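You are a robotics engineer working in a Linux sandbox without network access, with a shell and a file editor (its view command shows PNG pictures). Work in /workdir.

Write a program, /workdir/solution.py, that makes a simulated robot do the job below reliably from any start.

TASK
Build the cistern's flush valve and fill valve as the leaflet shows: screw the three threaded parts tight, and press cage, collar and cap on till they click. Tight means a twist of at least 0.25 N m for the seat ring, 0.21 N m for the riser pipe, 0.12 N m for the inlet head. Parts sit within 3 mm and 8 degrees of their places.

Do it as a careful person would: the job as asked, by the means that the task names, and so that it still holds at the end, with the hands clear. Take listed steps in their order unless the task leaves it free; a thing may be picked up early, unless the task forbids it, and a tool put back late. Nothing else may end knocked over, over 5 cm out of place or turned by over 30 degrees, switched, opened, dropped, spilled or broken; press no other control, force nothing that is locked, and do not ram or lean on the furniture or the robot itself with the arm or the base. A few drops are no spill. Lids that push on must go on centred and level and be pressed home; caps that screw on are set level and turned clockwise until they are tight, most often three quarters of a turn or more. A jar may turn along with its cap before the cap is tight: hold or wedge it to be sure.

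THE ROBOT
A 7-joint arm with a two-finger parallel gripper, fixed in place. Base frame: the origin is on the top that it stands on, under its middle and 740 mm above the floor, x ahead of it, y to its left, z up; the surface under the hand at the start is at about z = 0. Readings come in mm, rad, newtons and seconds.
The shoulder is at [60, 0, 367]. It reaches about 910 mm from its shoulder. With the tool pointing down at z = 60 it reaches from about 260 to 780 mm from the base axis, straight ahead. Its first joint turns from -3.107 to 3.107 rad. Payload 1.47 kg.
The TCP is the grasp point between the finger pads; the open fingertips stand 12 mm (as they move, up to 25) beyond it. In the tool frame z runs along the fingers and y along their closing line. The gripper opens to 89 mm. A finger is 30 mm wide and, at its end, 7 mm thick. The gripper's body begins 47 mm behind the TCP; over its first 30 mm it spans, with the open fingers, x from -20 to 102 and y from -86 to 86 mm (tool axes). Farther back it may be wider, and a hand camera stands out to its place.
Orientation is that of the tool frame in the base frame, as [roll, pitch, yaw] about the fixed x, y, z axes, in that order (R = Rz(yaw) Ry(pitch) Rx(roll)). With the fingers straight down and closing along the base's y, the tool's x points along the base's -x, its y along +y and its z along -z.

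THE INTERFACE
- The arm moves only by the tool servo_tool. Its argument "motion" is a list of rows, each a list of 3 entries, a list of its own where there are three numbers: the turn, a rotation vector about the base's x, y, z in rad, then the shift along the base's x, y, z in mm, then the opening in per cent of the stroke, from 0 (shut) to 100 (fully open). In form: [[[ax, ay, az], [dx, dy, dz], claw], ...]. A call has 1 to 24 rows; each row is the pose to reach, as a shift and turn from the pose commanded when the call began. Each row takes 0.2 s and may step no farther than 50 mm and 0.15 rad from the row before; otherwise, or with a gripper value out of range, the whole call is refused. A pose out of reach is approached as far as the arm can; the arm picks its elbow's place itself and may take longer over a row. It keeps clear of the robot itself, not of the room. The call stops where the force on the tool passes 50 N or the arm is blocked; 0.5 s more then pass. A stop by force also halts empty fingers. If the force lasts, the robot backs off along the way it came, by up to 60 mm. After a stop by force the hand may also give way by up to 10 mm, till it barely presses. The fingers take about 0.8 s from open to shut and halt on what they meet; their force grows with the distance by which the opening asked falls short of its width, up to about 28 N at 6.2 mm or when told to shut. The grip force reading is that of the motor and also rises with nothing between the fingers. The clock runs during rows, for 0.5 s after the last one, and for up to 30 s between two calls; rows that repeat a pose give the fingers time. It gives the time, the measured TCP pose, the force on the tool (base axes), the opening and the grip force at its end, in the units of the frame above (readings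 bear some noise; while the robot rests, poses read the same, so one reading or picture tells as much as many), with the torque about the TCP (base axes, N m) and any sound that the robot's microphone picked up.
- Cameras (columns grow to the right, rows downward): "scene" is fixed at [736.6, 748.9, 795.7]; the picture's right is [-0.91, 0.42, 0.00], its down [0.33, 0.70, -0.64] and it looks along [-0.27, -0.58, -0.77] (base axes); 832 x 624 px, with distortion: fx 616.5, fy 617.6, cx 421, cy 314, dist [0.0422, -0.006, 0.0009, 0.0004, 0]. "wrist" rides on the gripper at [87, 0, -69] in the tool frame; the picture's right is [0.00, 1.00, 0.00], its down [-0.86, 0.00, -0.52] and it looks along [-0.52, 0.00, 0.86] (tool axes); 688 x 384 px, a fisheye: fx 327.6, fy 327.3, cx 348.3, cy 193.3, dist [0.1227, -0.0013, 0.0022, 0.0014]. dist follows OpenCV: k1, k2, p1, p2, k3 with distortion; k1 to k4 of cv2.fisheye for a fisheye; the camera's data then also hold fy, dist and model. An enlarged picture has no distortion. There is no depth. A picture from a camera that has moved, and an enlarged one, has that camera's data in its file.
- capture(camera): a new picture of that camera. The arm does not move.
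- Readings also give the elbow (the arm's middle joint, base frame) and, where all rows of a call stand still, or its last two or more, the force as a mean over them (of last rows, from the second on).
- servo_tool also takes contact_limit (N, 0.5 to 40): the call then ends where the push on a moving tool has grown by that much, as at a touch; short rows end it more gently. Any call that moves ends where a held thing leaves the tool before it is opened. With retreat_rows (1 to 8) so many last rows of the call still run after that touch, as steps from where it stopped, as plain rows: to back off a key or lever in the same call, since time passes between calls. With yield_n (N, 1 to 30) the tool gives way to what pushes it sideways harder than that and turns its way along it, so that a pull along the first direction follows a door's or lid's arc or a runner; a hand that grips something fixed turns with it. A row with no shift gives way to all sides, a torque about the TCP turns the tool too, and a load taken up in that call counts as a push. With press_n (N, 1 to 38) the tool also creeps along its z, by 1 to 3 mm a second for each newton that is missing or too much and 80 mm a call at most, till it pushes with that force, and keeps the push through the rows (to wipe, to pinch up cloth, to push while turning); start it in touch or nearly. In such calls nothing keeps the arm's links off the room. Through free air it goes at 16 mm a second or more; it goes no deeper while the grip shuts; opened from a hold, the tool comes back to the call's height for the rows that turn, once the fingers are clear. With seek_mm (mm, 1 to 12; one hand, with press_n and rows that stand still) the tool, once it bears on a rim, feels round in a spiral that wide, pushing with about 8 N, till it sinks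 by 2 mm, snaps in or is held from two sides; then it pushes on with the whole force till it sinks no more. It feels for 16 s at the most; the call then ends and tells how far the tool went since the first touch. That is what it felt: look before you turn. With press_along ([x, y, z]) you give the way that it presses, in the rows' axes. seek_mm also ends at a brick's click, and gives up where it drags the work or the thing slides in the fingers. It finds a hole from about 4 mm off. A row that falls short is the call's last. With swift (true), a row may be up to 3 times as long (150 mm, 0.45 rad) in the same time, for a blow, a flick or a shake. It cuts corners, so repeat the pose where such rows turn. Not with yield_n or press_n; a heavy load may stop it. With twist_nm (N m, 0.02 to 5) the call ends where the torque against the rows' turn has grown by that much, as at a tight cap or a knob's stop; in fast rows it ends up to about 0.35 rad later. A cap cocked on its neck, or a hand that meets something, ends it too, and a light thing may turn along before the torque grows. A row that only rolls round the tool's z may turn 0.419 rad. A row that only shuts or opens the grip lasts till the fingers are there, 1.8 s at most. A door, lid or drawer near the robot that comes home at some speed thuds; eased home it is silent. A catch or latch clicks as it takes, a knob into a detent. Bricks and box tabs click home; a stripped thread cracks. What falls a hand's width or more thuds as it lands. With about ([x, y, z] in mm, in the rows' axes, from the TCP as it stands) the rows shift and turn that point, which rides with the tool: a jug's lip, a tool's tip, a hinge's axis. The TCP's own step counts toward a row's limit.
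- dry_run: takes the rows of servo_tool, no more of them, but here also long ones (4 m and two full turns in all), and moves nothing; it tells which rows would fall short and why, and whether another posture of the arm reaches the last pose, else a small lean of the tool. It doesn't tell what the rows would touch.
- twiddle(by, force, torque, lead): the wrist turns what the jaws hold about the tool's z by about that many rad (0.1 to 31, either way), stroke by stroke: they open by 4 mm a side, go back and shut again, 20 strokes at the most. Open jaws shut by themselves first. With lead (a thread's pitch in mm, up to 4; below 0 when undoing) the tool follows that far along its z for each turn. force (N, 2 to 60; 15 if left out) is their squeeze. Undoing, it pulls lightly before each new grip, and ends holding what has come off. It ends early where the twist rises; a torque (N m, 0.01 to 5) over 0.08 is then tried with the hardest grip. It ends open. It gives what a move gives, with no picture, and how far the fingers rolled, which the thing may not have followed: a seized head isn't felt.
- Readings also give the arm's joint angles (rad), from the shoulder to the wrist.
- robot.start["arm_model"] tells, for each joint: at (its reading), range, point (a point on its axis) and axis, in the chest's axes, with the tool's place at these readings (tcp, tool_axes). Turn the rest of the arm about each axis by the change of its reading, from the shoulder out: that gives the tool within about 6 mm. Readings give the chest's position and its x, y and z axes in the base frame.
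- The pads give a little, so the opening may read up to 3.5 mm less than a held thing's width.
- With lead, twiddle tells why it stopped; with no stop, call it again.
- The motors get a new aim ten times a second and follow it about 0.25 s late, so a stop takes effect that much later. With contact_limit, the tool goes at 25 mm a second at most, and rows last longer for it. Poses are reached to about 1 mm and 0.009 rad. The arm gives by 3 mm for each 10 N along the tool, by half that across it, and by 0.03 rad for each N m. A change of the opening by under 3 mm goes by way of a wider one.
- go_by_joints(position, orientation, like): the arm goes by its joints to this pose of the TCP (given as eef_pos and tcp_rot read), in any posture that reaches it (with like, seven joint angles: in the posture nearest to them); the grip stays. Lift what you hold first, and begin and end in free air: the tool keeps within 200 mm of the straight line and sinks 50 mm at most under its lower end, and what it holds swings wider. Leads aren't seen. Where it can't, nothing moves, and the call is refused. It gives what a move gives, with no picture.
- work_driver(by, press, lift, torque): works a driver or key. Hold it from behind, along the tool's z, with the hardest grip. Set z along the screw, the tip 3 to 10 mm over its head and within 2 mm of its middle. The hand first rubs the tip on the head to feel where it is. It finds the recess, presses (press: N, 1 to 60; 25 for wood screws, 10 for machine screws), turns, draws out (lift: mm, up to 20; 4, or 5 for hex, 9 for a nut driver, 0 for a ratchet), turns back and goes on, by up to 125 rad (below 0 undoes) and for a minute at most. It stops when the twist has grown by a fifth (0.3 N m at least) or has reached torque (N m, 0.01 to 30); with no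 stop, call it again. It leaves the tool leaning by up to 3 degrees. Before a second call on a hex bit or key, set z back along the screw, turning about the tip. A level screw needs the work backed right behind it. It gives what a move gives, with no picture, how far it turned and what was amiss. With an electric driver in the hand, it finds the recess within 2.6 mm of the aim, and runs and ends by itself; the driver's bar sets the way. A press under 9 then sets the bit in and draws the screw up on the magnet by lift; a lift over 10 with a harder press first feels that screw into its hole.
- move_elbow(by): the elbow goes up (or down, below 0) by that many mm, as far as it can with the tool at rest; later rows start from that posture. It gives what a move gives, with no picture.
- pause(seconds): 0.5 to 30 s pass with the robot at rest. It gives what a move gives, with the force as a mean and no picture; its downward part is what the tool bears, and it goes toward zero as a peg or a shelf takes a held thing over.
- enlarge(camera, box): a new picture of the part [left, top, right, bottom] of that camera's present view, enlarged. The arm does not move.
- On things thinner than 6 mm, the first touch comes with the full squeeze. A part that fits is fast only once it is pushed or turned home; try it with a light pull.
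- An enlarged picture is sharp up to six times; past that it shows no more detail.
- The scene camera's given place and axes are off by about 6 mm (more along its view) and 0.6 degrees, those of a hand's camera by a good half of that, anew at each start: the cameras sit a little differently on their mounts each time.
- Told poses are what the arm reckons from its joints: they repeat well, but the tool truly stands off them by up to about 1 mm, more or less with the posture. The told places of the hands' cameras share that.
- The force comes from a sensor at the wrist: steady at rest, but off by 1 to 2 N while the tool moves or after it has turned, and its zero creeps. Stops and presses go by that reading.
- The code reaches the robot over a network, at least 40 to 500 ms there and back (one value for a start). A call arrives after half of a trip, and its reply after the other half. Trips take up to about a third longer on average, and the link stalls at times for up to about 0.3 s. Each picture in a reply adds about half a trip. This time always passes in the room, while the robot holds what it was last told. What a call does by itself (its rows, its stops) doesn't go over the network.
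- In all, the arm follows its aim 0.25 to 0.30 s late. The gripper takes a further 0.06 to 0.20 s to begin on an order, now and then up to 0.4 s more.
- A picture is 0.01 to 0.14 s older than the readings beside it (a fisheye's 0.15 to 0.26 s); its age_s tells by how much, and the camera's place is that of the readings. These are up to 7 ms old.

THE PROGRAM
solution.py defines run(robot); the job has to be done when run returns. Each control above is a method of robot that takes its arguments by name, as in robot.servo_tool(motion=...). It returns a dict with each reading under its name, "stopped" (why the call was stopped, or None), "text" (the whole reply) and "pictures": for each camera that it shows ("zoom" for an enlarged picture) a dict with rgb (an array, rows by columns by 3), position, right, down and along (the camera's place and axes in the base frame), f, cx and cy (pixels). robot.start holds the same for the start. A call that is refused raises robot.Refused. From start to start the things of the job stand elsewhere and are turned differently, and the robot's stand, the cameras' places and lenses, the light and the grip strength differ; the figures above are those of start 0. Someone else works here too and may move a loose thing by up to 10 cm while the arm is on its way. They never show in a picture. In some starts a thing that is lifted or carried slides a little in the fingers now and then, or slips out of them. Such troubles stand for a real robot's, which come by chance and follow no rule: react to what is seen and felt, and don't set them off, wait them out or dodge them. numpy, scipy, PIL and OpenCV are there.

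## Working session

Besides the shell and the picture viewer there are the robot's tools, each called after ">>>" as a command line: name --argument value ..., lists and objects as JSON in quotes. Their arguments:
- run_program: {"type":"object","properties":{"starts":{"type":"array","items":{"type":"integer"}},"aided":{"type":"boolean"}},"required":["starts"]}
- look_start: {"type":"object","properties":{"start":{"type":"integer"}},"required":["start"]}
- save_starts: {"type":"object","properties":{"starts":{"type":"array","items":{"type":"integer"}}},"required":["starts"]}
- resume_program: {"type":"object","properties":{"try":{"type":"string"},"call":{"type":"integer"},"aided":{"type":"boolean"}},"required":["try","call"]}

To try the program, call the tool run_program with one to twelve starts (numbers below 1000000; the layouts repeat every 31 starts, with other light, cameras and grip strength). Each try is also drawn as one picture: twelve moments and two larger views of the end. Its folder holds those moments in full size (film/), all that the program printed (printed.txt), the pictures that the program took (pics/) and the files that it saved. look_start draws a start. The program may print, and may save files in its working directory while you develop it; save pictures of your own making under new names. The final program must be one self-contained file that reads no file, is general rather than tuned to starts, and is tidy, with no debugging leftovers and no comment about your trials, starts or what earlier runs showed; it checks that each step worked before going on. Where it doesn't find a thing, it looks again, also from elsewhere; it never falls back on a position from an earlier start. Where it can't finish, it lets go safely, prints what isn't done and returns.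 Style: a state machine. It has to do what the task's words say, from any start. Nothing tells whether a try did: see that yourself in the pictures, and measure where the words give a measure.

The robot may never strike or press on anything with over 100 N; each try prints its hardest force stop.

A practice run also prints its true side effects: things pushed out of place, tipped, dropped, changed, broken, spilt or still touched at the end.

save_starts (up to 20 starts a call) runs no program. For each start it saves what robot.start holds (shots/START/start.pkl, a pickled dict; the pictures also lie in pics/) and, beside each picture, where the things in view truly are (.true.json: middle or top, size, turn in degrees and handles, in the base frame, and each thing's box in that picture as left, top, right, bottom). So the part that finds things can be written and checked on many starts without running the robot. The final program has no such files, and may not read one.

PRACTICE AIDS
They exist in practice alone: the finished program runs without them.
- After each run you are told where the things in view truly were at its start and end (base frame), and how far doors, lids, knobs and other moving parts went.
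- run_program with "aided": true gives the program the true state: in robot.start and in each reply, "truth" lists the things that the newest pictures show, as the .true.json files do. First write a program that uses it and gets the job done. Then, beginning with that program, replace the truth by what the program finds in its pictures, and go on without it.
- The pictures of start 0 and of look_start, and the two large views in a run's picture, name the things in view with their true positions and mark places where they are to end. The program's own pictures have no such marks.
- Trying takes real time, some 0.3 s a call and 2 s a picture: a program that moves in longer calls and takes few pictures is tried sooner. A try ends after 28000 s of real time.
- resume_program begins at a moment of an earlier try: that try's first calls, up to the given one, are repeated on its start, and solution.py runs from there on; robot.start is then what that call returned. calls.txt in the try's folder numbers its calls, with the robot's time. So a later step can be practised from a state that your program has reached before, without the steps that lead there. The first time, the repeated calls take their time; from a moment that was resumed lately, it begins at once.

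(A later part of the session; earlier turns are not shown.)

View /workdir/v/all0.jpg

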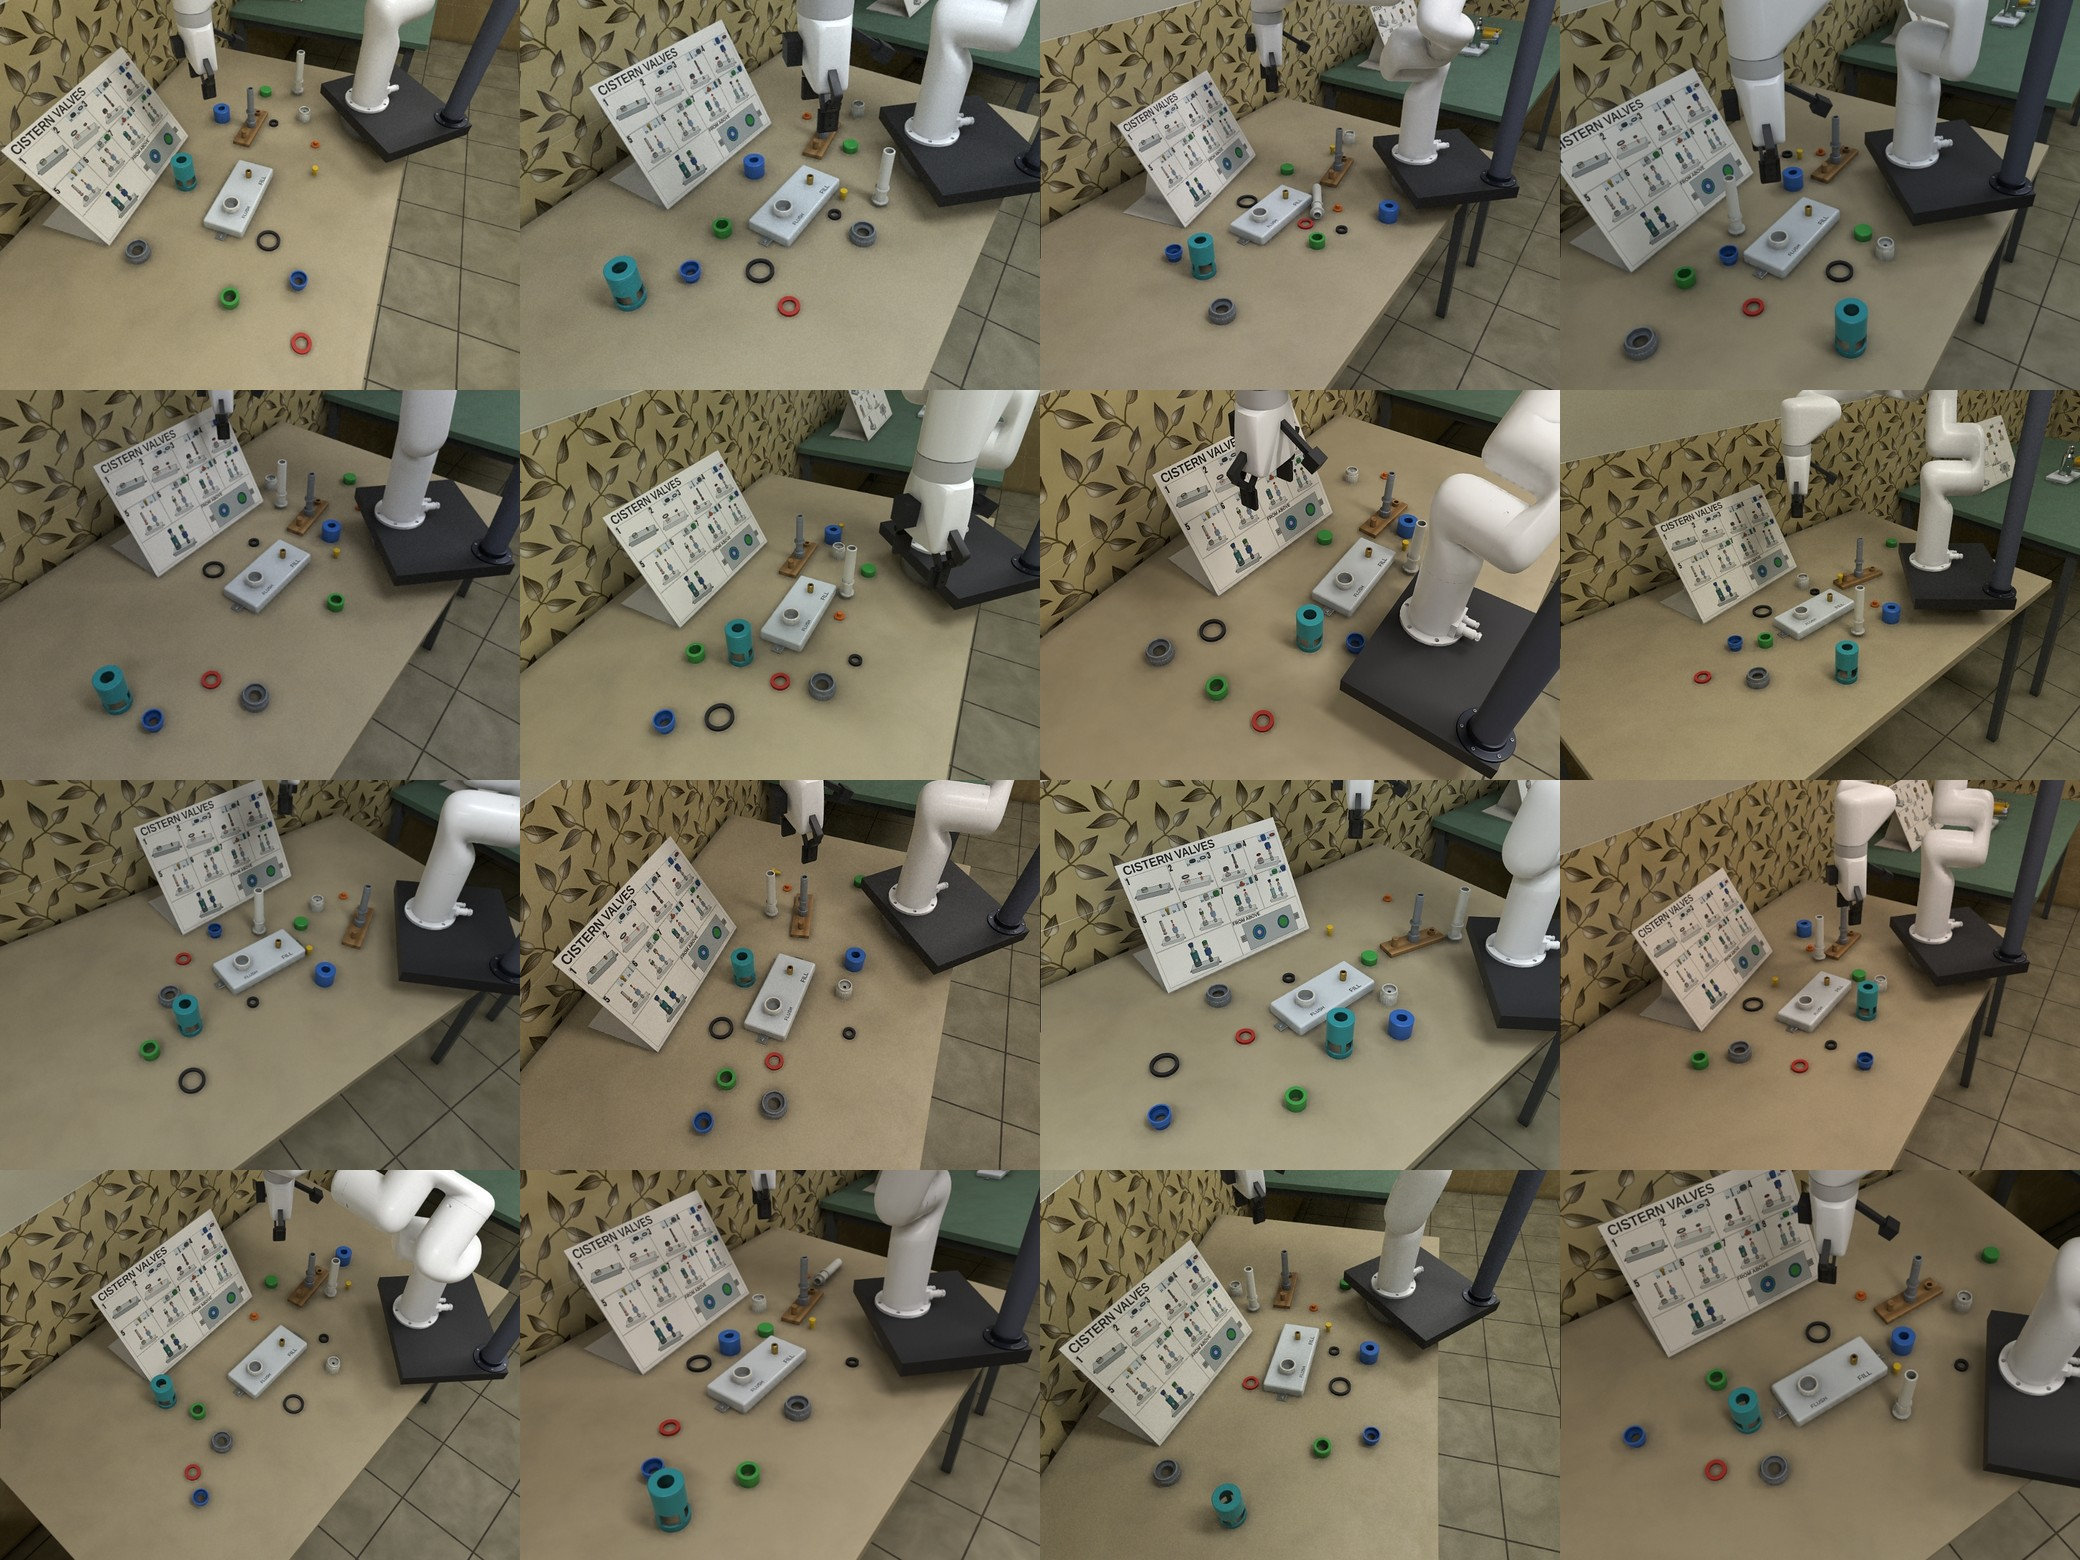

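View /workdir/v/all1.jpg

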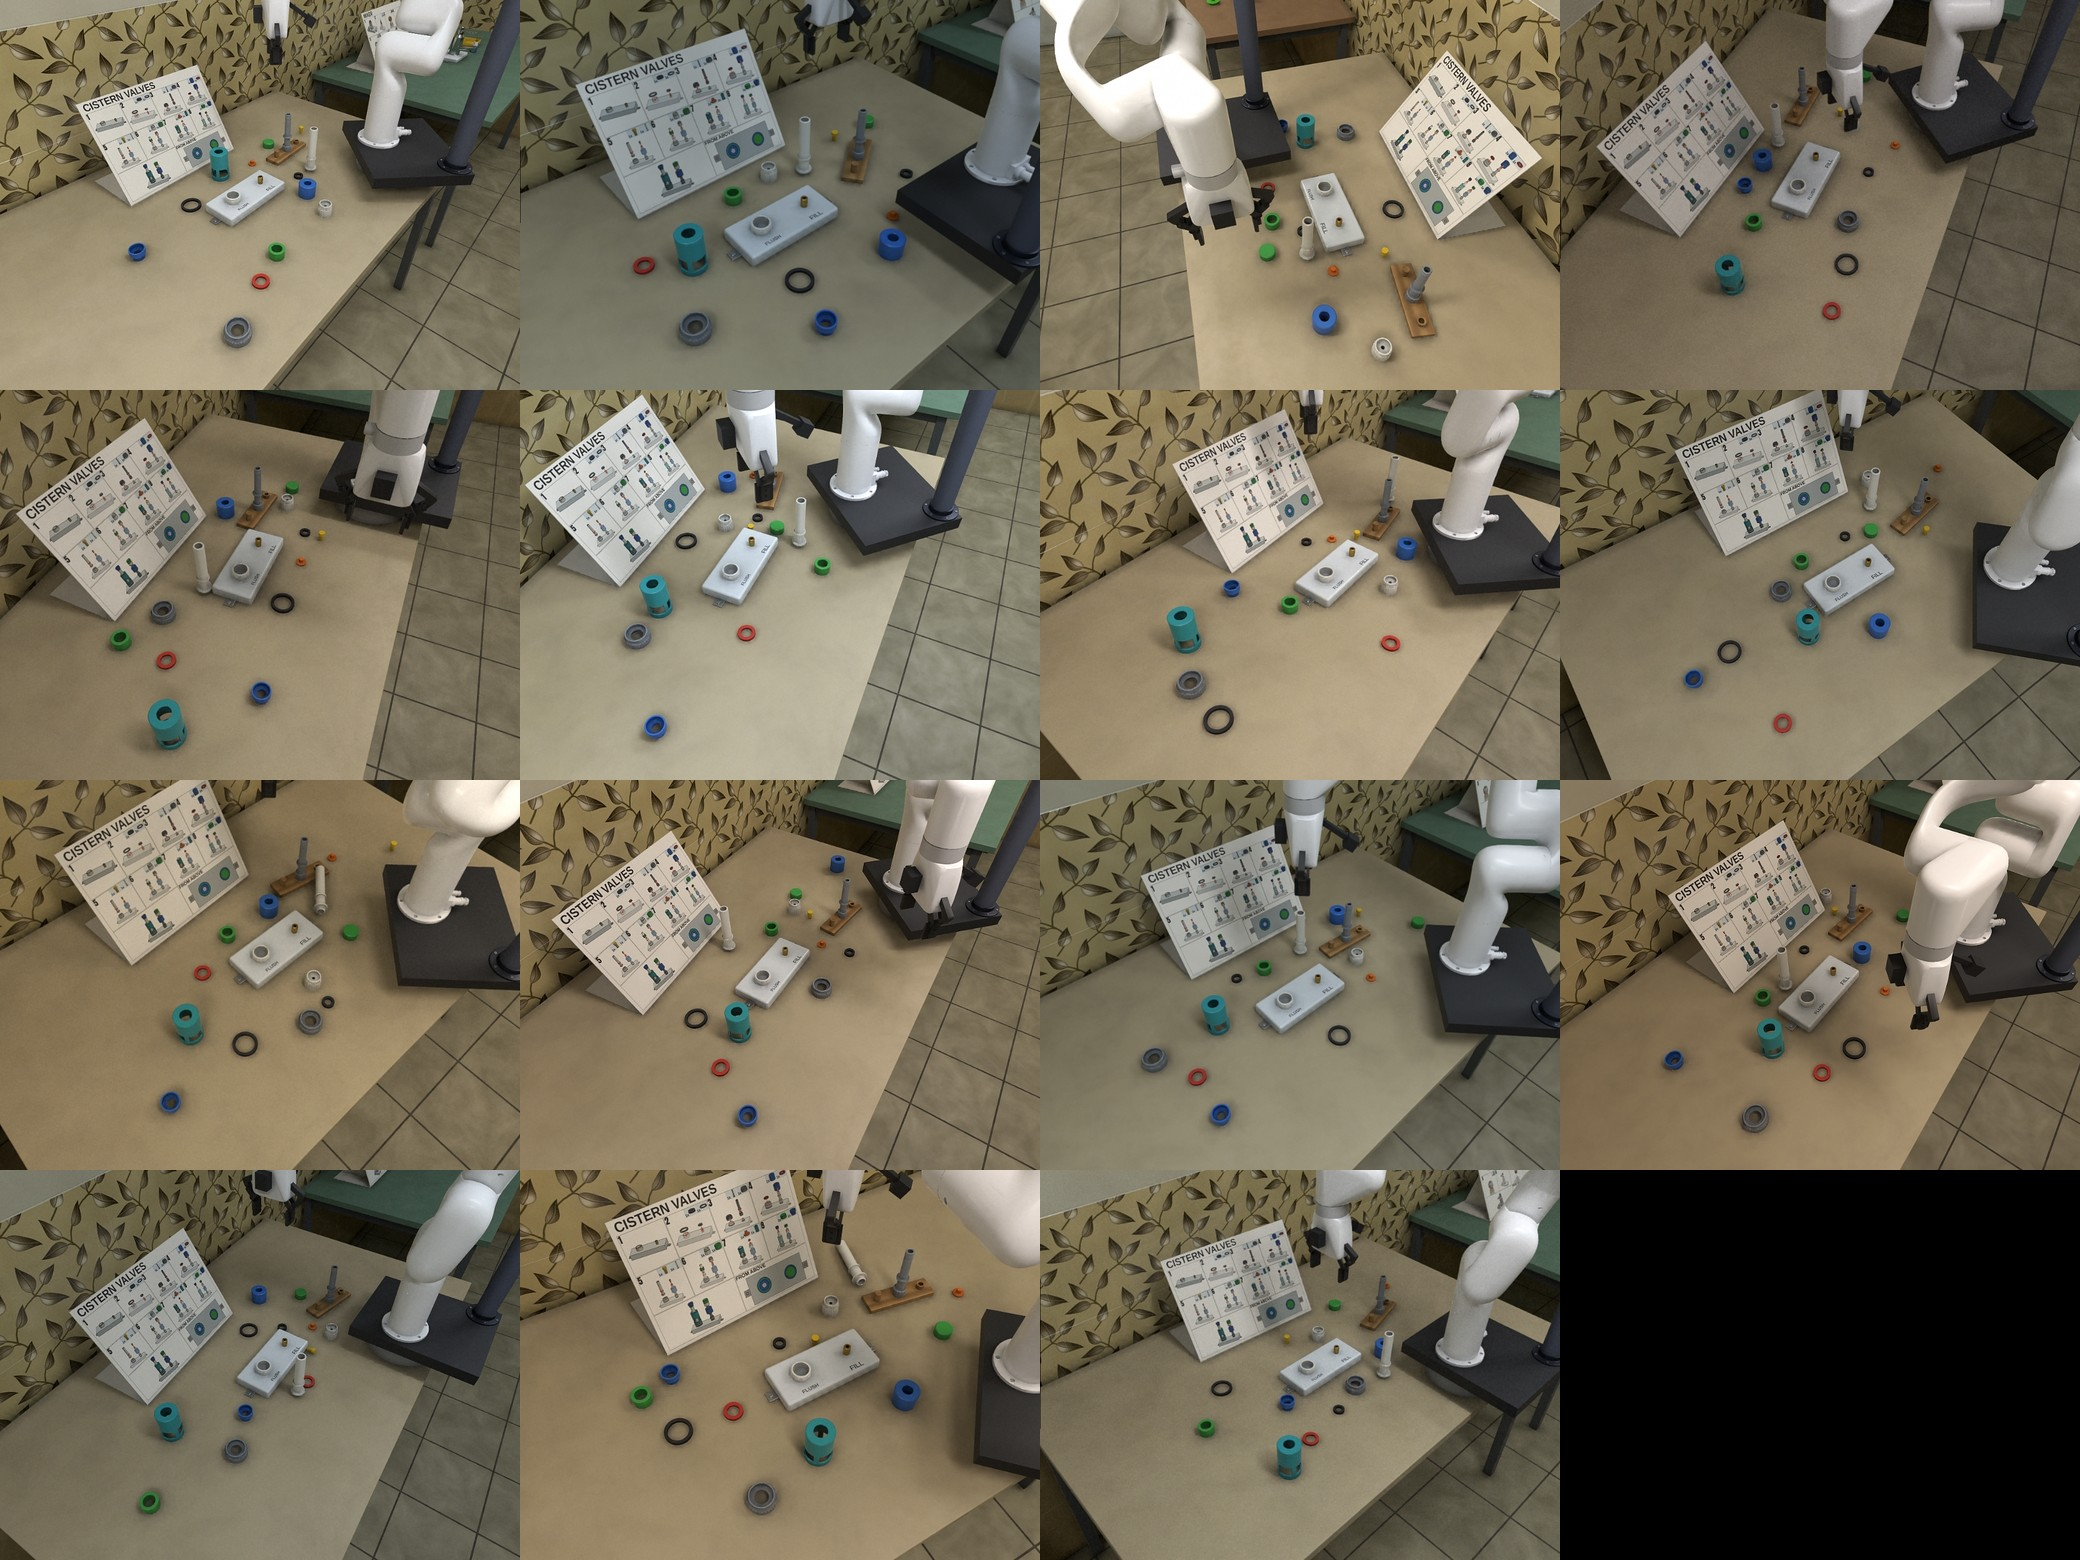

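```bash
cd /workdir && python3 -c "
import json,pickle,numpy as np
for s in range(31):
    d=json.load(open(f'shots/{s}/pics/000_scene.true.json'))['things']
    p=pickle.load(open(f'shots/{s}/start.pkl','rb'))
    out=[]
    for t in d:
        r=np.hypot(t['centre'][0]-60,t['centre'][1]); a=np.degrees(np.arctan2(t['centre'][1],t['centre'][0]-60))
        if t['name'] in('leaflet','peg block'): continue
        if r>700 or r<210: out.append(f\"{t['name']} r{r:.0f} a{a:.0f}\")
        if t['tilt'] or (t['foot_top_z'][0]!=0 and t['name']!='riser pipe'): out.append(f\"**{t['name']} tilt{t['tilt']} {t['centre']} {t['foot_top_z']}\")
    print(s,p['chest position'],p['arm_model']['point'][0],out)
"
```

```text
0 [-0.2, 0.0, 367.0] [60.0, 0.0, 0.0] ['flush seal r714 a47', 'diaphragm r171 a5', 'seat ring r759 a13', 'inlet head r179 a-38']
1 [-0.0, 0.0, 366.8] [60.0, 0.0, 0.0] ['overflow tube r193 a35', 'guide cage r757 a20', 'head cap r188 a-32']
2 [-0.1, -0.0, 367.0] [60.0, 0.0, 0.0] ['**overflow tube tilt93 [353.0, 51.0, 16.0] [-13.0, 44.0]', 'fill float r195 a51', 'seat ring r710 a35', 'overflow collar r706 a17']
3 [-0.0, 0.2, 367.0] [60.0, 0.0, 0.0] ['seat ring r715 a28']
4 [0.1, -0.0, 367.0] [60.0, 0.0, 0.0] ['fill float r167 a-17', 'inlet filter r167 a12', 'diaphragm r171 a-76', 'guide cage r800 a29', 'overflow collar r769 a36']
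5 [0.1, -0.2, 367.0] [60.0, 0.0, 0.0] ['overflow collar r778 a19', 'head cap r155 a-17']
6 [0.0, 0.1, 367.1] [60.0, 0.0, 0.0] ['overflow collar r143 a33']
7 [0.1, -0.0, 367.0] [60.0, 0.0, 0.0] ['flush seal r754 a34', '**inlet filter tilt0 [333.0, -20.0, 29.0] [14.0, 43.0]', 'diaphragm r194 a28']
8 [-0.0, 0.1, 366.8] [60.0, 0.0, 0.0] ['outlet gasket r719 a45', 'flush float r769 a37', 'riser pipe r166 a-9']
9 [0.0, -0.1, 366.9] [60.0, 0.0, 0.0] ['**inlet filter tilt81 [302.0, -360.0, 8.0] [-6.0, 21.0]', 'overflow collar r757 a24', 'head cap r207 a-84']
10 [0.1, 0.0, 366.9] [60.0, 0.0, 0.0] ['outlet gasket r788 a22', 'overflow tube r197 a-64', 'overflow collar r819 a31']
11 [-0.1, -0.0, 367.0] [60.0, 0.0, 0.0] ['flush float r763 a21']
12 [-0.1, -0.1, 367.1] [60.0, 0.0, 0.0] ['flush seal r749 a32', 'guide cage r732 a15', 'overflow collar r772 a38']
13 [-0.1, -0.0, 366.9] [60.0, 0.0, 0.0] ['**overflow tube tilt93 [148.0, -344.0, 16.0] [-13.0, 44.0]', 'inlet washer r152 a30', 'inlet filter r210 a-23']
14 [-0.0, -0.1, 367.0] [60.0, 0.0, 0.0] ['fill float r207 a35', 'inlet filter r204 a-8', 'seat ring r770 a11', 'guide cage r741 a24', 'head cap r172 a-78']
15 [0.0, -0.1, 367.3] [60.0, 0.0, 0.0] ['inlet washer r123 a-22', 'overflow collar r779 a19']
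16 [-0.0, 0.0, 367.0] [60.0, 0.0, 0.0] ['overflow tube r209 a3', 'seat ring r744 a52', 'overflow collar r781 a28']
17 [-0.1, -0.0, 367.1] [60.0, 0.0, 0.0] ['flush seal r747 a66', 'inlet washer r182 a18']
18 [-0.1, -0.1, 367.1] [60.0, 0.0, 0.0] ['flush seal r176 a51']
19 [-0.1, -0.0, 367.0] [60.0, 0.0, 0.0] ['diaphragm r150 a22', 'guide cage r761 a24']
20 [0.2, -0.1, 367.0] [60.0, 0.0, 0.0] ['flush seal r722 a-24', 'flush float r772 a-31', 'inlet washer r210 a-42', 'inlet filter r189 a-28', 'guide cage r823 a-14']
21 [0.2, 0.0, 367.1] [60.0, 0.0, 0.0] ['overflow tube r188 a18', 'overflow collar r771 a34']
22 [-0.0, -0.0, 367.0] [60.0, 0.0, 0.0] ['outlet gasket r747 a36', 'fill float r117 a-7', 'seat ring r755 a28', 'guide cage r724 a19']
23 [0.1, -0.2, 367.2] [60.0, 0.0, 0.0] ['outlet gasket r711 a25', 'overflow collar r802 a29']
24 [-0.0, -0.0, 367.0] [60.0, 0.0, 0.0] ['**overflow tube tilt87 [297.0, -110.0, 23.0] [-6.0, 52.0]', 'overflow collar r737 a41', 'head cap r163 a8']
25 [-0.2, 0.0, 366.9] [60.0, 0.0, 0.0] ['outlet gasket r743 a23', 'flush seal r778 a35', 'overflow collar r829 a44', 'riser pipe r193 a3']
26 [-0.1, 0.0, 367.0] [60.0, 0.0, 0.0] ['flush seal r725 a27', 'seat ring r810 a21', 'overflow collar r709 a37']
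27 [0.0, -0.1, 367.1] [60.0, 0.0, 0.0] ['seat ring r727 a33', 'overflow collar r824 a16']
28 [0.1, -0.1, 366.8] [60.0, 0.0, 0.0] ['flush float r793 a-22', '**inlet filter tilt82 [196.0, -213.0, 7.0] [-5.0, 20.0]', 'inlet head r198 a-77']
29 [0.1, -0.0, 366.9] [60.0, 0.0, 0.0] ['**overflow tube tilt93 [447.0, -285.0, 16.0] [-6.0, 37.0]', 'flush float r762 a17', 'overflow collar r710 a12', 'head cap r192 a-42']
30 [0.1, -0.0, 367.1] [60.0, 0.0, 0.0] ['overflow tube r191 a-48']
```

```bash
cd /workdir && cat > solution.py <<'EOF'
def run(robot):
    for box in ([130,0,490,300],[150,40,290,145],[250,20,390,125],[330,0,470,105],[170,110,310,215],[260,80,400,185],[330,70,470,175],[230,170,370,275],[340,130,480,235]):
        r=robot.enlarge(camera="scene",box=box)
EOF
```

```text
(no output)
```

>>> run_program --starts '[29]' --aided true

```text
start 29: the program ran to its end; ended at 4 s after 9 calls; force stops 0; side effects: none; picture: runs/004_start29/film.png
truly, at the start (base frame, mm): outlet gasket middle [691.0, 268.0, 4.0], turned 26.0 degrees; flush seal middle [600.0, 195.0, 4.0], turned -15.0 degrees; overflow tube middle [447.0, -285.0, 16.0], turned -149.0 degrees; flush float middle [790.0, 218.0, 13.0], turned 60.0 degrees; inlet washer middle [555.0, 1.0, 4.0], turned -3.0 degrees; fill float middle [265.0, 75.0, 22.0], turned 44.0 degrees; inlet filter middle [477.0, -18.0, 15.0], turned 41.0 degrees; diaphragm middle [177.0, -263.0, 8.0], turned -126.0 degrees; seat ring middle [490.0, 357.0, 14.0], turned 140.0 degrees; guide cage middle [412.0, 239.0, 47.0], turned 49.0 degrees; overflow collar middle [754.0, 152.0, 14.0], turned -137.0 degrees; riser pipe middle [317.0, -212.0, 81.0], turned -144.0 degrees; inlet head middle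 [465.0, -127.0, 19.0], turned 43.0 degrees; head cap middle [203.0, -128.0, 11.0], turned -66.0 degrees; leaflet middle [724.0, -123.0, 133.0], turned -130.0 degrees; peg block middle [317.0, -212.0, 20.0], turned -144.0 degrees
truly, at the end (base frame, mm): outlet gasket middle [691.0, 268.0, 4.0], turned 26.0 degrees; flush seal middle [600.0, 195.0, 4.0], turned -15.0 degrees; overflow tube middle [447.0, -285.0, 16.0], turned -149.0 degrees; flush float middle [790.0, 218.0, 13.0], turned 60.0 degrees; inlet washer middle [555.0, 1.0, 4.0], turned -3.0 degrees; fill float middle [265.0, 75.0, 22.0], turned 44.0 degrees; inlet filter middle [477.0, -18.0, 15.0], turned 41.0 degrees; diaphragm middle [177.0, -263.0, 8.0], turned -126.0 degrees; seat ring middle [490.0, 357.0, 14.0], turned 140.0 degrees; guide cage middle [412.0, 239.0, 47.0], turned 49.0 degrees; overflow collar middle [754.0, 152.0, 14.0], turned -137.0 degrees; riser pipe middle [317.0, -212.0, 81.0], turned -144.0 degrees; inlet head middle [465.0, -127.0, 19.0], turned 43.0 degrees; head cap middle [203.0, -128.0, 11.0], turned -66.0 degrees; leaflet middle [724.0, -123.0, 133.0], turned -130.0 degrees; peg block middle [317.0, -212.0, 20.0], turned -144.0 degrees
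```

```bash
cd /workdir && python3 -c "
from PIL import Image
im=Image.new('RGB',(2*832,2*627))
for i,k in enumerate([3,4,5,7]):
    im.paste(Image.open(f'runs/004_start29/pics/00{k}_zoom.png'),((i%2)*832,(i//2)*627))
im.save('v/leaf.jpg',quality=92)
"
```

```text
(no output)
```

View /workdir/v/leaf.jpg

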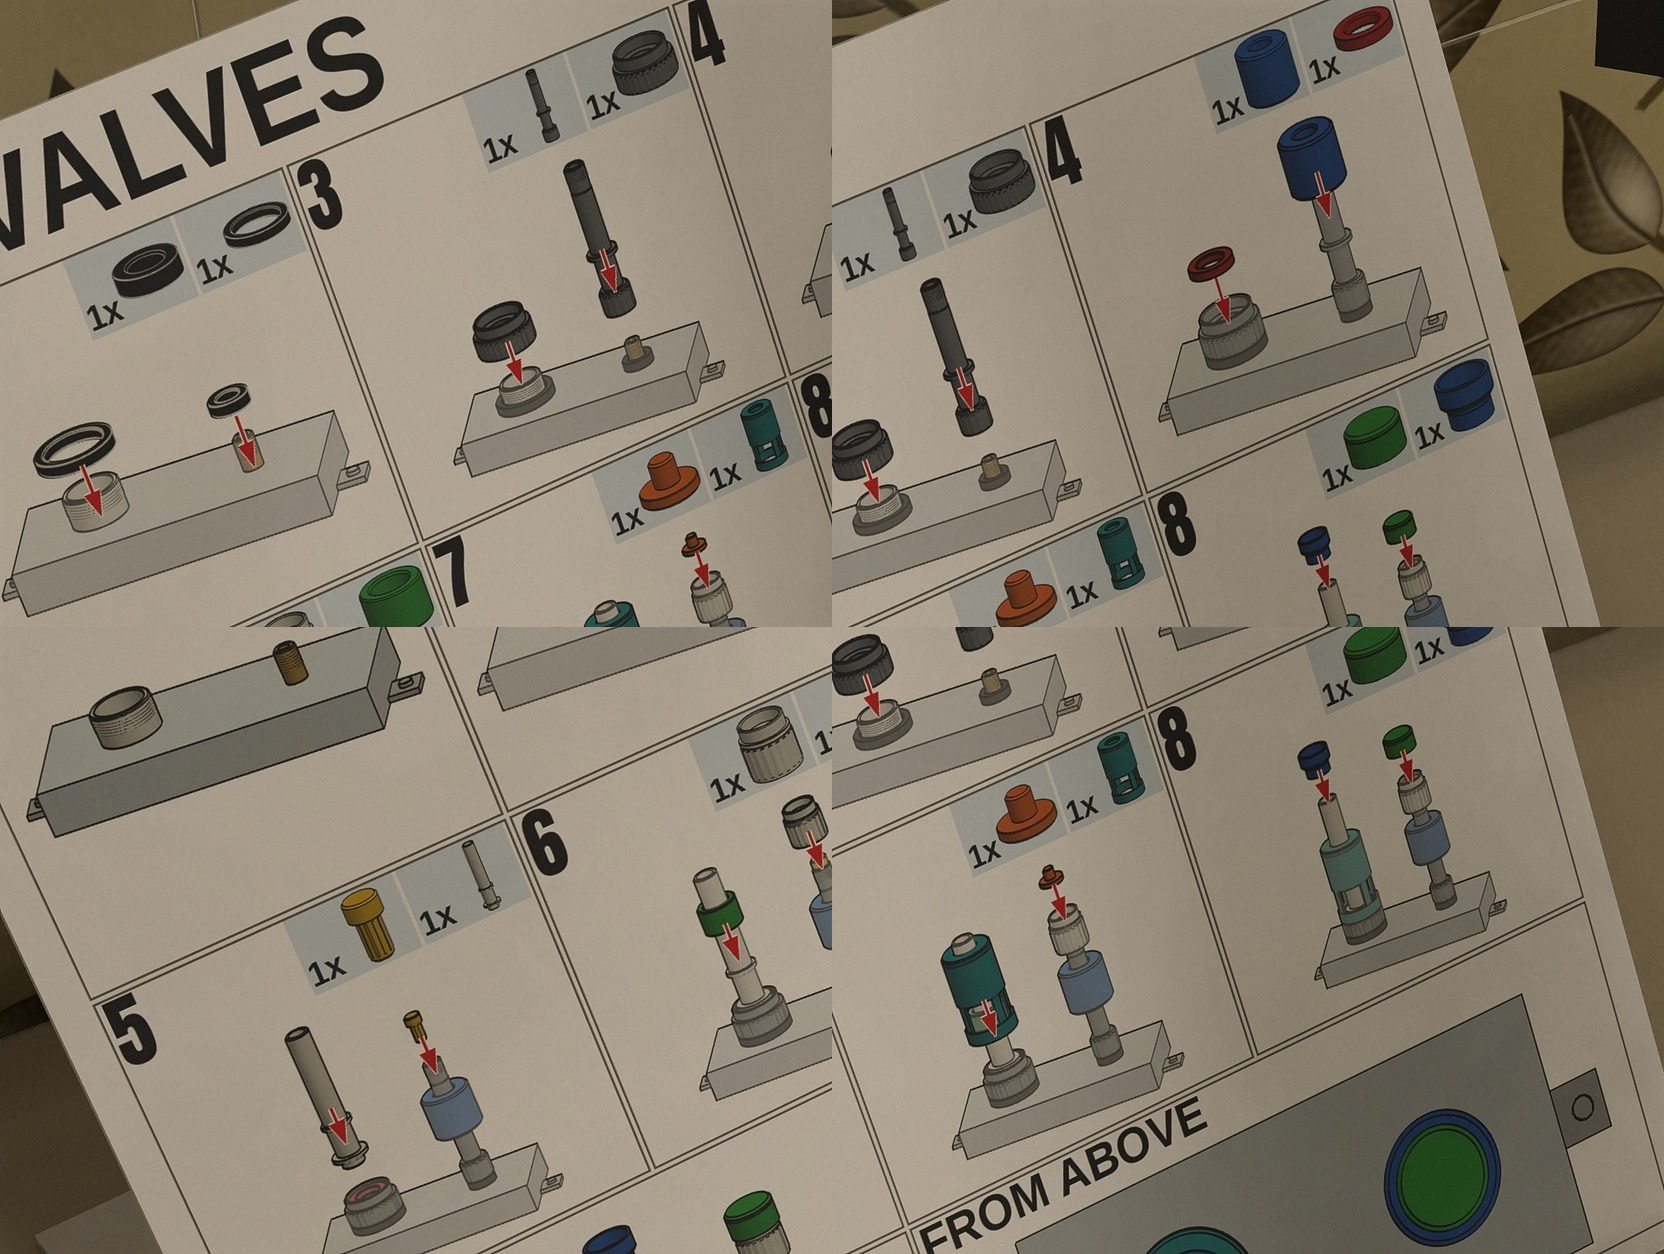

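```bash
cd /workdir
mkdir -p dev && cat > dev/core0.py <<'EOF'
import numpy as np, cv2, pickle, time
from scipy.spatial.transform import Rotation as Rot
SH=np.array([60.,0.])
def down(psi,tilt=0.):
    c,s=np.cos(psi),np.sin(psi)
    R=np.array([[c,s,0],[s,-c,0],[0,0,-1.]])
    return R@Rot.from_rotvec([0,tilt,0]).as_matrix()
def project(cam,P):
    P=np.atleast_2d(P)-np.asarray(cam['position'])
    x,y,z=P@np.asarray(cam['right']),P@np.asarray(cam['down']),P@np.asarray(cam['along'])
    m=cam.get('model')
    if m=='fisheye':
        r=np.hypot(x,y)+1e-12; th=np.arctan2(r,z); k=cam['dist']; t2=th*th
        d=th*(1+t2*(k[0]+t2*(k[1]+t2*(k[2]+t2*k[3]))))
        a,b=x/r*d,y/r*d
    else:
        a,b=x/z,y/z
        if m=='radial':
            k1,k2,p1,p2,k3=cam['dist']; r2=a*a+b*b; g=1+r2*(k1+r2*(k2+r2*k3))
            a,b=a*g+2*p1*a*b+p2*(r2+2*a*a),b*g+p1*(r2+2*b*b)+2*p2*a*b
    return np.stack([cam['f']*a+cam['cx'],cam.get('fy',cam['f'])*b+cam['cy']],-1)
class Arm:
    def __init__(s,robot):
        s.r=robot; s.note(robot.start); s.cp=s.p.copy(); s.cR=s.R.copy(); s.claw=min(100,s.last['opening']/0.888)
        s.w=robot.start['pictures'].get('wrist')
    def note(s,rep):
        s.last=rep; s.p=np.array(rep['eef_pos']); s.R=Rot.from_euler('xyz',rep['tcp_rot']).as_matrix()
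    def sync(s):
        s.cp=s.p.copy(); s.cR=s.R.copy()
    def go(s,p,R=None,claw=None,step=40,rstep=0.14,**kw):
        R=s.cR if R is None else R; p=np.array(p,float)
        if claw is not None: s.claw=claw
        rv=Rot.from_matrix(R@s.cR.T).as_rotvec(); d=p-s.cp
        n=max(1,int(np.ceil(max(np.linalg.norm(d)/step,np.linalg.norm(rv)/rstep))))
        return s.path([(s.cp+d*i/n,Rot.from_rotvec(rv*i/n).as_matrix()@s.cR) for i in range(1,n+1)],**kw)
    def path(s,poses,**kw):
        for i in range(0,len(poses),24):
            ch=poses[i:i+24]
            rows=[[Rot.from_matrix(R@s.cR.T).as_rotvec().tolist(),(p-s.cp).tolist(),float(s.claw)] for p,R in ch]
            rep=s.r.servo_tool(motion=rows,**kw); s.note(rep)
            if rep['stopped']:
                print('STOP',rep['stopped']); s.sync(); return rep
            s.cp,s.cR=ch[-1][0].copy(),ch[-1][1].copy()
        return rep
    def polar(s,p,psi,tilt=0.):
        def dec(p,R):
            az=np.arctan2(p[1],p[0]-60); ps=np.arctan2(R[0,1],-R[1,1])
            return np.array([np.hypot(p[0]-60,p[1]),az,p[2],(ps-az+np.pi)%(2*np.pi)-np.pi,np.arctan2(R[2,0],-R[2,2])])
        a=dec(s.cp,s.cR); b=dec(np.array(p,float),down(psi,tilt))
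        j7=s.last['joint angles'][6]
        if abs(a[3])>2 and a[3]*j7>0: a[3]-=2*np.pi*np.sign(a[3])
        d=b-a
        n=int(np.ceil(max(np.sqrt(d[0]**2+(max(a[0],b[0])*d[1])**2+d[2]**2)/45,np.hypot(d[1]+d[3],d[4])/0.14,1)))
        ps=[]
        for i in range(1,n+1):
            q=a+d*i/n
            ps.append((np.array([60+q[0]*np.cos(q[1]),q[0]*np.sin(q[1]),q[2]]),down(q[1]+q[3],q[4])))
        return s.path(ps)
    def wcam(s):
        c=dict(s.w); c['position']=s.p+s.R@np.array([87,0,-70.]); c['right']=s.R[:,1]; c['down']=s.R@np.array([-.856,0,-.517]); c['along']=s.R@np.array([-.517,0,.856]); return c
    def zoom(s,P,size):
        c=s.wcam(); u=project(c,P)[0]; h=max(size/np.linalg.norm(P-c['position'])*c['f'],64)/2
        box=[int(max(0,u[0]-h)),int(max(0,u[1]-h)),int(min(688,u[0]+h)),int(min(384,u[1]+h))]
        return s.r.enlarge(camera='wrist',box=box)
EOF
cat > dev/e1.py <<'EOF'
def run(robot):
    A=Arm(robot)
    T={t['name']:t for t in robot.start['truth']}
    t0=time.time()
    rep=A.polar([430,0,300],np.pi); print(rep['text'],list(rep['pictures']),list(rep.keys()),time.time()-t0)
    for psi in (2.0,1.0,0.0):
        rep=A.polar([430,0,300],psi); print(rep['text'],time.time()-t0)
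    for n,t in T.items():
        if n in('leaflet',): continue
        c=np.array(t['centre']); az=np.arctan2(c[1],c[0]-60); r=np.hypot(c[0]-60,c[1])
        u=np.array([np.cos(az),np.sin(az),0])
        if r<450: p=c+u*(150 if r<330 else 80); psi=az
        else: p=c-u*120; psi=az+2.6
        p[2]=230 if n not in('riser pipe','overflow tube') else 200
        rep=A.polar(p,psi)
        print(n,A.cp.round(1),A.p,Rot.from_matrix(A.R@A.cR.T).as_rotvec().round(4),rep['joint angles'],time.time()-t0)
        try:
            z=A.zoom(c,max(t['size'])*1.35); print(z['text'])
        except Exception as e: print(e)
    print(robot.dry_run(motion=[[[0,0,0],[600,0,0],100]])['text'])
    print(robot.dry_run(motion=[[[0,0,0],[-300,0,-150],100]]))
EOF
cat dev/core0.py dev/e1.py > solution.py
```

```text
(no output)
```

>>> run_program --starts '[0]' --aided true

```text
start 0: the program ran to its end; ended at 81 s after 42 calls; force stops 0; side effects: none; picture: runs/005_start0/film.png
truly, at the start (base frame, mm): outlet gasket middle [504.0, 271.0, 4.0], turned -15.0 degrees; flush seal middle [548.0, 521.0, 4.0], turned 44.0 degrees; overflow tube middle [152.0, -245.0, 75.0], turned -55.0 degrees; flush float middle [645.0, 376.0, 13.0], turned 165.0 degrees; inlet washer middle [301.0, -126.0, 4.0], turned 35.0 degrees; fill float middle [441.0, -217.0, 22.0], turned -117.0 degrees; inlet filter middle [292.0, 121.0, 15.0], turned -26.0 degrees; diaphragm middle [230.0, 16.0, 8.0], turned 120.0 degrees; seat ring middle [798.0, 176.0, 14.0], turned 74.0 degrees; guide cage middle [629.0, 6.0, 47.0], turned -64.0 degrees; overflow collar middle [493.0, 402.0, 14.0], turned -123.0 degrees; riser pipe middle [375.0, -134.0, 81.0], turned -135.0 degrees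; inlet head middle [201.0, -110.0, 19.0], turned 116.0 degrees; head cap middle [256.0, -284.0, 11.0], turned -161.0 degrees; leaflet middle [781.0, -92.0, 133.0], turned -134.0 degrees; peg block middle [375.0, -134.0, 20.0], turned -135.0 degrees
truly, at the end (base frame, mm): outlet gasket middle [504.0, 271.0, 4.0], turned -15.0 degrees; flush seal middle [548.0, 521.0, 4.0], turned 44.0 degrees; overflow tube middle [152.0, -245.0, 75.0], turned -55.0 degrees; flush float middle [645.0, 376.0, 13.0], turned 165.0 degrees; inlet washer middle [301.0, -126.0, 4.0], turned 35.0 degrees; fill float middle [441.0, -217.0, 22.0], turned -117.0 degrees; inlet filter middle [292.0, 121.0, 15.0], turned -26.0 degrees; diaphragm middle [230.0, 16.0, 8.0], turned 120.0 degrees; seat ring middle [798.0, 176.0, 14.0], turned 74.0 degrees; guide cage middle [629.0, 6.0, 47.0], turned -64.0 degrees; overflow collar middle [493.0, 402.0, 14.0], turned -123.0 degrees; riser pipe middle [375.0, -134.0, 81.0], turned -135.0 degrees; inlet head middle [201.0, -110.0, 19.0], turned 116.0 degrees; head cap middle [256.0, -284.0, 11.0], turned -161.0 degrees; peg block middle [375.0, -134.0, 20.0], turned -135.0 degrees; leaflet middle [781.0, -92.0, 133.0], turned -134.0 degrees
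] 64.87028288841248
2.83 times; it has an f, cx and cy of its own
would fall short: row 1 (row 1: the arm is stretched; short by 293.0 mm and 0.0 rad; no clear posture reaches the last pose from here)
{'stopped': None, 'text': 'every row is in reach', 'every row is in reach': '', 'truth': [{'name': 'outlet gasket', 'centre': [504.0, 271.0, 4.0], 'size': [56.0, 56.0, 8.0], 'yaw': -15.0, 'tilt': 0, 'foot_top_z': [0.0, 8.0]}, {'name': 'flush seal', 'centre': [548.0, 521.0, 4.0], 'size': [40.0, 40.0, 7.0], 'yaw': 44.0, 'tilt': 0, 'foot_top_z': [0.0, 7.0]}, {'name': 'overflow tube', 'centre': [152.0, -245.0, 75.0], 'size': [37.0, 37.0, 150.0], 'yaw': -55.0, 'tilt': 0, 'foot_top_z': [0.0, 150.0]}, {'name': 'flush float', 'centre': [645.0, 376.0, 13.0], 'size': [40.0, 40.0, 26.0], 'yaw': 165.0, 'tilt': 0, 'foot_top_z': [0.0, 26.0]}, {'name': 'inlet washer', 'centre': [301.0, -126.0, 4.0], 'size': [29.0, 29.0, 8.0], 'yaw': 35.0, 'tilt': 0, 'foot_top_z': [0.0, 8.0]}, {'name': 'fill float', 'centre': [441.0, -217.0, 22.0], 'size': [50.0, 50.0, 44.0], 'yaw': -117.0, 'tilt': 0, 'foot_top_z': [0.0, 44.0]}, {'name': 'inlet filter', 'centre': [292.0, 121.0, 15.0], 'size': [17.0, 17.0, 29.0], 'yaw': -26.0, 'tilt': 0, 'foot_top_z': [0.0, 29.0]}, {'name': 'diaphragm', 'centre': [230.0, 16.0, 8.0], 'size': [27.0, 27.0, 16.0], 'yaw': 120.0, 'tilt': 0, 'foot_top_z': [0.0, 16.0]}, {'name': 'seat ring', 'centre': [798.0, 176.0, 14.0], 'size': [55.0, 55.0, 28.0], 'yaw': 74.0, 'tilt': 0, 'foot_top_z': [0.0, 28.0]}, {'name': 'guide cage', 'centre': [629.0, 6.0, 47.0], 'size': [56.0, 56.0, 93.0], 'yaw': -64.0, 'tilt': 0, 'foot_top_z': [0.0, 93.0]}, {'name': 'overflow collar', 'centre': [493.0, 402.0, 14.0], 'size': [39.0, 39.0, 28.0], 'yaw': -123.0, 'tilt': 0, 'foot_top_z': [0.0, 28.0]}, {'name':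 'riser pipe', 'centre': [375.0, -134.0, 81.0], 'size': [29.0, 29.0, 134.0], 'yaw': -135.0, 'tilt': 0, 'foot_top_z': [14.0, 148.0]}, {'name': 'inlet head', 'centre': [201.0, -110.0, 19.0], 'size': [37.0, 37.0, 37.0], 'yaw': 116.0, 'tilt': 0, 'foot_top_z': [0.0, 37.0]}, {'name': 'head cap', 'centre': [256.0, -284.0, 11.0], 'size': [40.0, 40.0, 21.0], 'yaw': -161.0, 'tilt': 0, 'foot_top_z': [0.0, 21.0]}, {'name': 'peg block', 'centre': [375.0, -134.0, 20.0], 'size': [170.0, 52.0, 40.0], 'yaw': -135.0, 'tilt': 0, 'foot_top_z': [0.0, 40.0]}, {'name': 'leaflet', 'centre': [781.0, -92.0, 133.0], 'size': [420.0, 193.0, 265.0], 'yaw': -134.0, 'tilt': 0, 'foot_top_z': [0.0, 265.0]}], 'pictures': {}}
```

```bash
cd /workdir && cut -c1-330 runs/005_start0/printed.txt | grep -v "times; it has" | sed -n '1,16p;48,70p'; ls runs/005_start0/pics | grep png | tr '\n' ' '
```

```text
clock: 10.2
eef_pos: [430.0, 0.6, 299.3]
tcp_rot: [3.14, -0.005, 3.136]
ft_force: [-0.2, 0.5, -0.2]
wrist_torque: [-0.08, -0.02, 0.0]
opening: 88.8
grasp_force: 0.1
joint angles: [-0.304, -0.312, 0.286, 2.428, 0.103, 1.021, 3.061]
elbow: [24.0, 27.0, 661.3]
joints allow a turn about the tool's z of: [0.0, -6.283]
chest position: [-0.2, 0.0, 367.0]
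chest axes: [[1.0, 0.0, 0.0], [0.0, 1.0, 0.0], [0.0, 0.0, 1.0]] [] ['stopped', 'text', 'clock', 'eef_pos', 'tcp_rot', 'ft_force', 'wrist_torque', 'opening', 'grasp_force', 'joint angles', 'elbow', "joints allow a turn about the tool's z of", 'chest position', 'chest axes', 'truth', 'pictures'] 6.03849983215332
clock: 18.8
eef_pos: [430.3, 0.4, 300.0]
tcp_rot: [-3.14, 0.002, 2.0]
ft_force: [-0.1, 0.3, 0.4]
chest axes: [[1.0, 0.0, 0.0], [0.0, 1.0, 0.0], [0.0, 0.0, 1.0]] 13.92332124710083
outlet gasket [401.6 208.5 230. ] [401.6 209.1 230.3] [-0.0036  0.002   0.0002] [0.602, -0.084, -0.051, 2.436, -0.009, 0.794, -2.592] 16.511845111846924
flush seal [466.  433.4 230. ] [466.1 433.7 230.5] [-0.0004 -0.0043  0.0011] [0.791, 0.506, 0.035, 1.639, -0.026, 0.995, -2.585] 19.46389627456665
overflow tube [ 204.7 -385.4  200. ] [ 204.7 -385.2  199.9] [-0.0049 -0.0012  0.0006] [0.298, 0.187, -1.508, 2.429, 0.286, 0.717, -0.213] 25.972575664520264
flush float [544.1 311.1 230. ] [544.1 311.3 229.7] [-0.0046 -0.0001  0.0019] [0.635, 0.45, -0.073, 1.726, 0.033, 0.969, -2.621] 32.46031332015991
inlet washer [ 433.9 -195.5  230. ] [ 433.8 -195.6  229.8] [ 0.0014 -0.0007 -0.0023] [0.335, -0.026, -0.817, 2.363, -0.024, 0.796, 0.019] 37.79315710067749
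fill float [ 510.5 -256.6  230. ] [ 510.6 -256.8  229.9] [ 0.0024  0.0009 -0.0003] [0.243, 0.391, -0.831, 1.976, 0.36, 0.93, -0.253] 39.59989881515503
inlet filter [425.  190.4 230. ] [424.8 190.1 229.9] [ 0.0033 -0.0028  0.0003] [0.846, -0.058, -0.365, 2.405, -0.028, 0.787, 0.019] 42.578749895095825
diaphragm [379.3  30.1 230. ] [378.7  30.1 230.3] [-0.0013 -0.0031  0.0022] [0.621, -0.424, -0.539, 2.7, -0.291, 0.827, 0.225] 45.12898015975952
seat ring [681.3 148.2 230. ] [682.5 147.9 230.8] [-0.0015  0.0005  0.0009] [0.489, 0.703, -0.363, 1.361, 0.257, 1.124, -2.742] 48.6165874004364
guide cage [509.    4.7 230. ] [509.    5.5 229.9] [0.0005 0.002  0.0005] [0.506, 0.073, -0.499, 2.265, 0.049, 0.815, -2.635] 51.344362020492554
overflow collar [405.1 320.4 230. ] [404.6 320.8 230. ] [-0.0074 -0.0016  0.0019] [0.827, 0.131, -0.077, 2.178, 0.005, 0.836, -2.604] 53.809706926345825
riser pipe [ 448.6 -165.3  200. ] [ 448.7 -165.3  199.8] [ 0.0008  0.0029 -0.0008] [0.403, 0.066, -0.805, 2.389, 0.073, 0.71, -0.052] 59.15814709663391
inlet head [ 319.3 -202.3  230. ] [ 318.9 -202.3  229.6] [ 0.001  -0.0046 -0.0005] [0.157, -0.483, -0.831, 2.663, -0.463, 0.869, 0.36] 60.958333253860474
head cap [ 301.4 -349.8  230. ] [ 301.6 -350.   229.7] [-0.002   0.003  -0.0003] [0.311, -0.026, -1.274, 2.351, -0.04, 0.799, 0.031] 62.82921075820923
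peg block [ 448.6 -165.3  230. ] [ 449.4 -164.8  229.7] [-0.0025  0.0033 -0.0028] [0.548, -0.026, -0.944, 2.36, -0.035, 0.799, 0.031] 64.87028288841248
would fall short: row 1 (row 1: the arm is stretched; short by 293.0 mm and 0.0 rad; no clear posture reaches the last pose from here)
{'stopped': None, 'text': 'every row is in reach', 'every row is in reach': '', 'truth': [{'name': 'outlet gasket', 'centre': [504.0, 271.0, 4.0], 'size': [56.0, 56.0, 8.0], 'yaw': -15.0, 'tilt': 0, 'foot_top_z': [0.0, 8.0]}, {'name': 'flush seal', 'centre': [548.0, 521.0, 4.0], 'size': [40.0, 40.0, 7.0], 'yaw': 44.0, 'tilt': 0,
000_scene.png 000_wrist.png 012_zoom.png 014_zoom.png 018_zoom.png 022_zoom.png 026_zoom.png 028_zoom.png 031_zoom.png 033_zoom.png 036_zoom.png 038_zoom.png 040_zoom.png 044_zoom.png 046_zoom.png 048_zoom.png 051_zoom.png 
```

```bash
cd /workdir && cat > dev/mont.py <<'EOF'
import sys,glob
from PIL import Image, ImageDraw
def mont(fs,out,cols=4,w=480,h=None):
    ims=[f if isinstance(f,Image.Image) else Image.open(f).convert('RGB') for f in fs]
    h=h or int(w*ims[0].height/ims[0].width)
    rows=(len(ims)+cols-1)//cols
    M=Image.new('RGB',(cols*w,rows*h))
    for i,im in enumerate(ims):
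        s=min(w/im.width,h/im.height); t=im.resize((int(im.width*s),int(im.height*s)),Image.LANCZOS)
        if isinstance(fs[i],str): ImageDraw.Draw(t).text((3,3),fs[i].split('/')[-1],fill=(255,255,0))
        M.paste(t,((i%cols)*w,(i//cols)*h))
    M.save(out,quality=90)
if __name__=='__main__':
    mont(sys.argv[4:],sys.argv[1],int(sys.argv[2]),int(sys.argv[3]))
EOF
python3 dev/mont.py v/m.jpg 3 600 runs/005_start0/pics/*zoom.png; cat runs/005_start0/pics/012_zoom.json; python3 -c "
from PIL import Image; print(Image.open('runs/005_start0/pics/012_zoom.png').size)"
```

```text
{"position": [314.6, 209.2, 300.8], "right": [-0.0068, 1.0, -0.0035], "down": [0.8573, 0.0076, 0.5148], "along": [0.5148, 0.0005, -0.8573], "f": 2566.5, "cx": -111.4, "cy": 273.9, "age_s": 0.21}(688, 688)
```

View /workdir/v/m.jpg

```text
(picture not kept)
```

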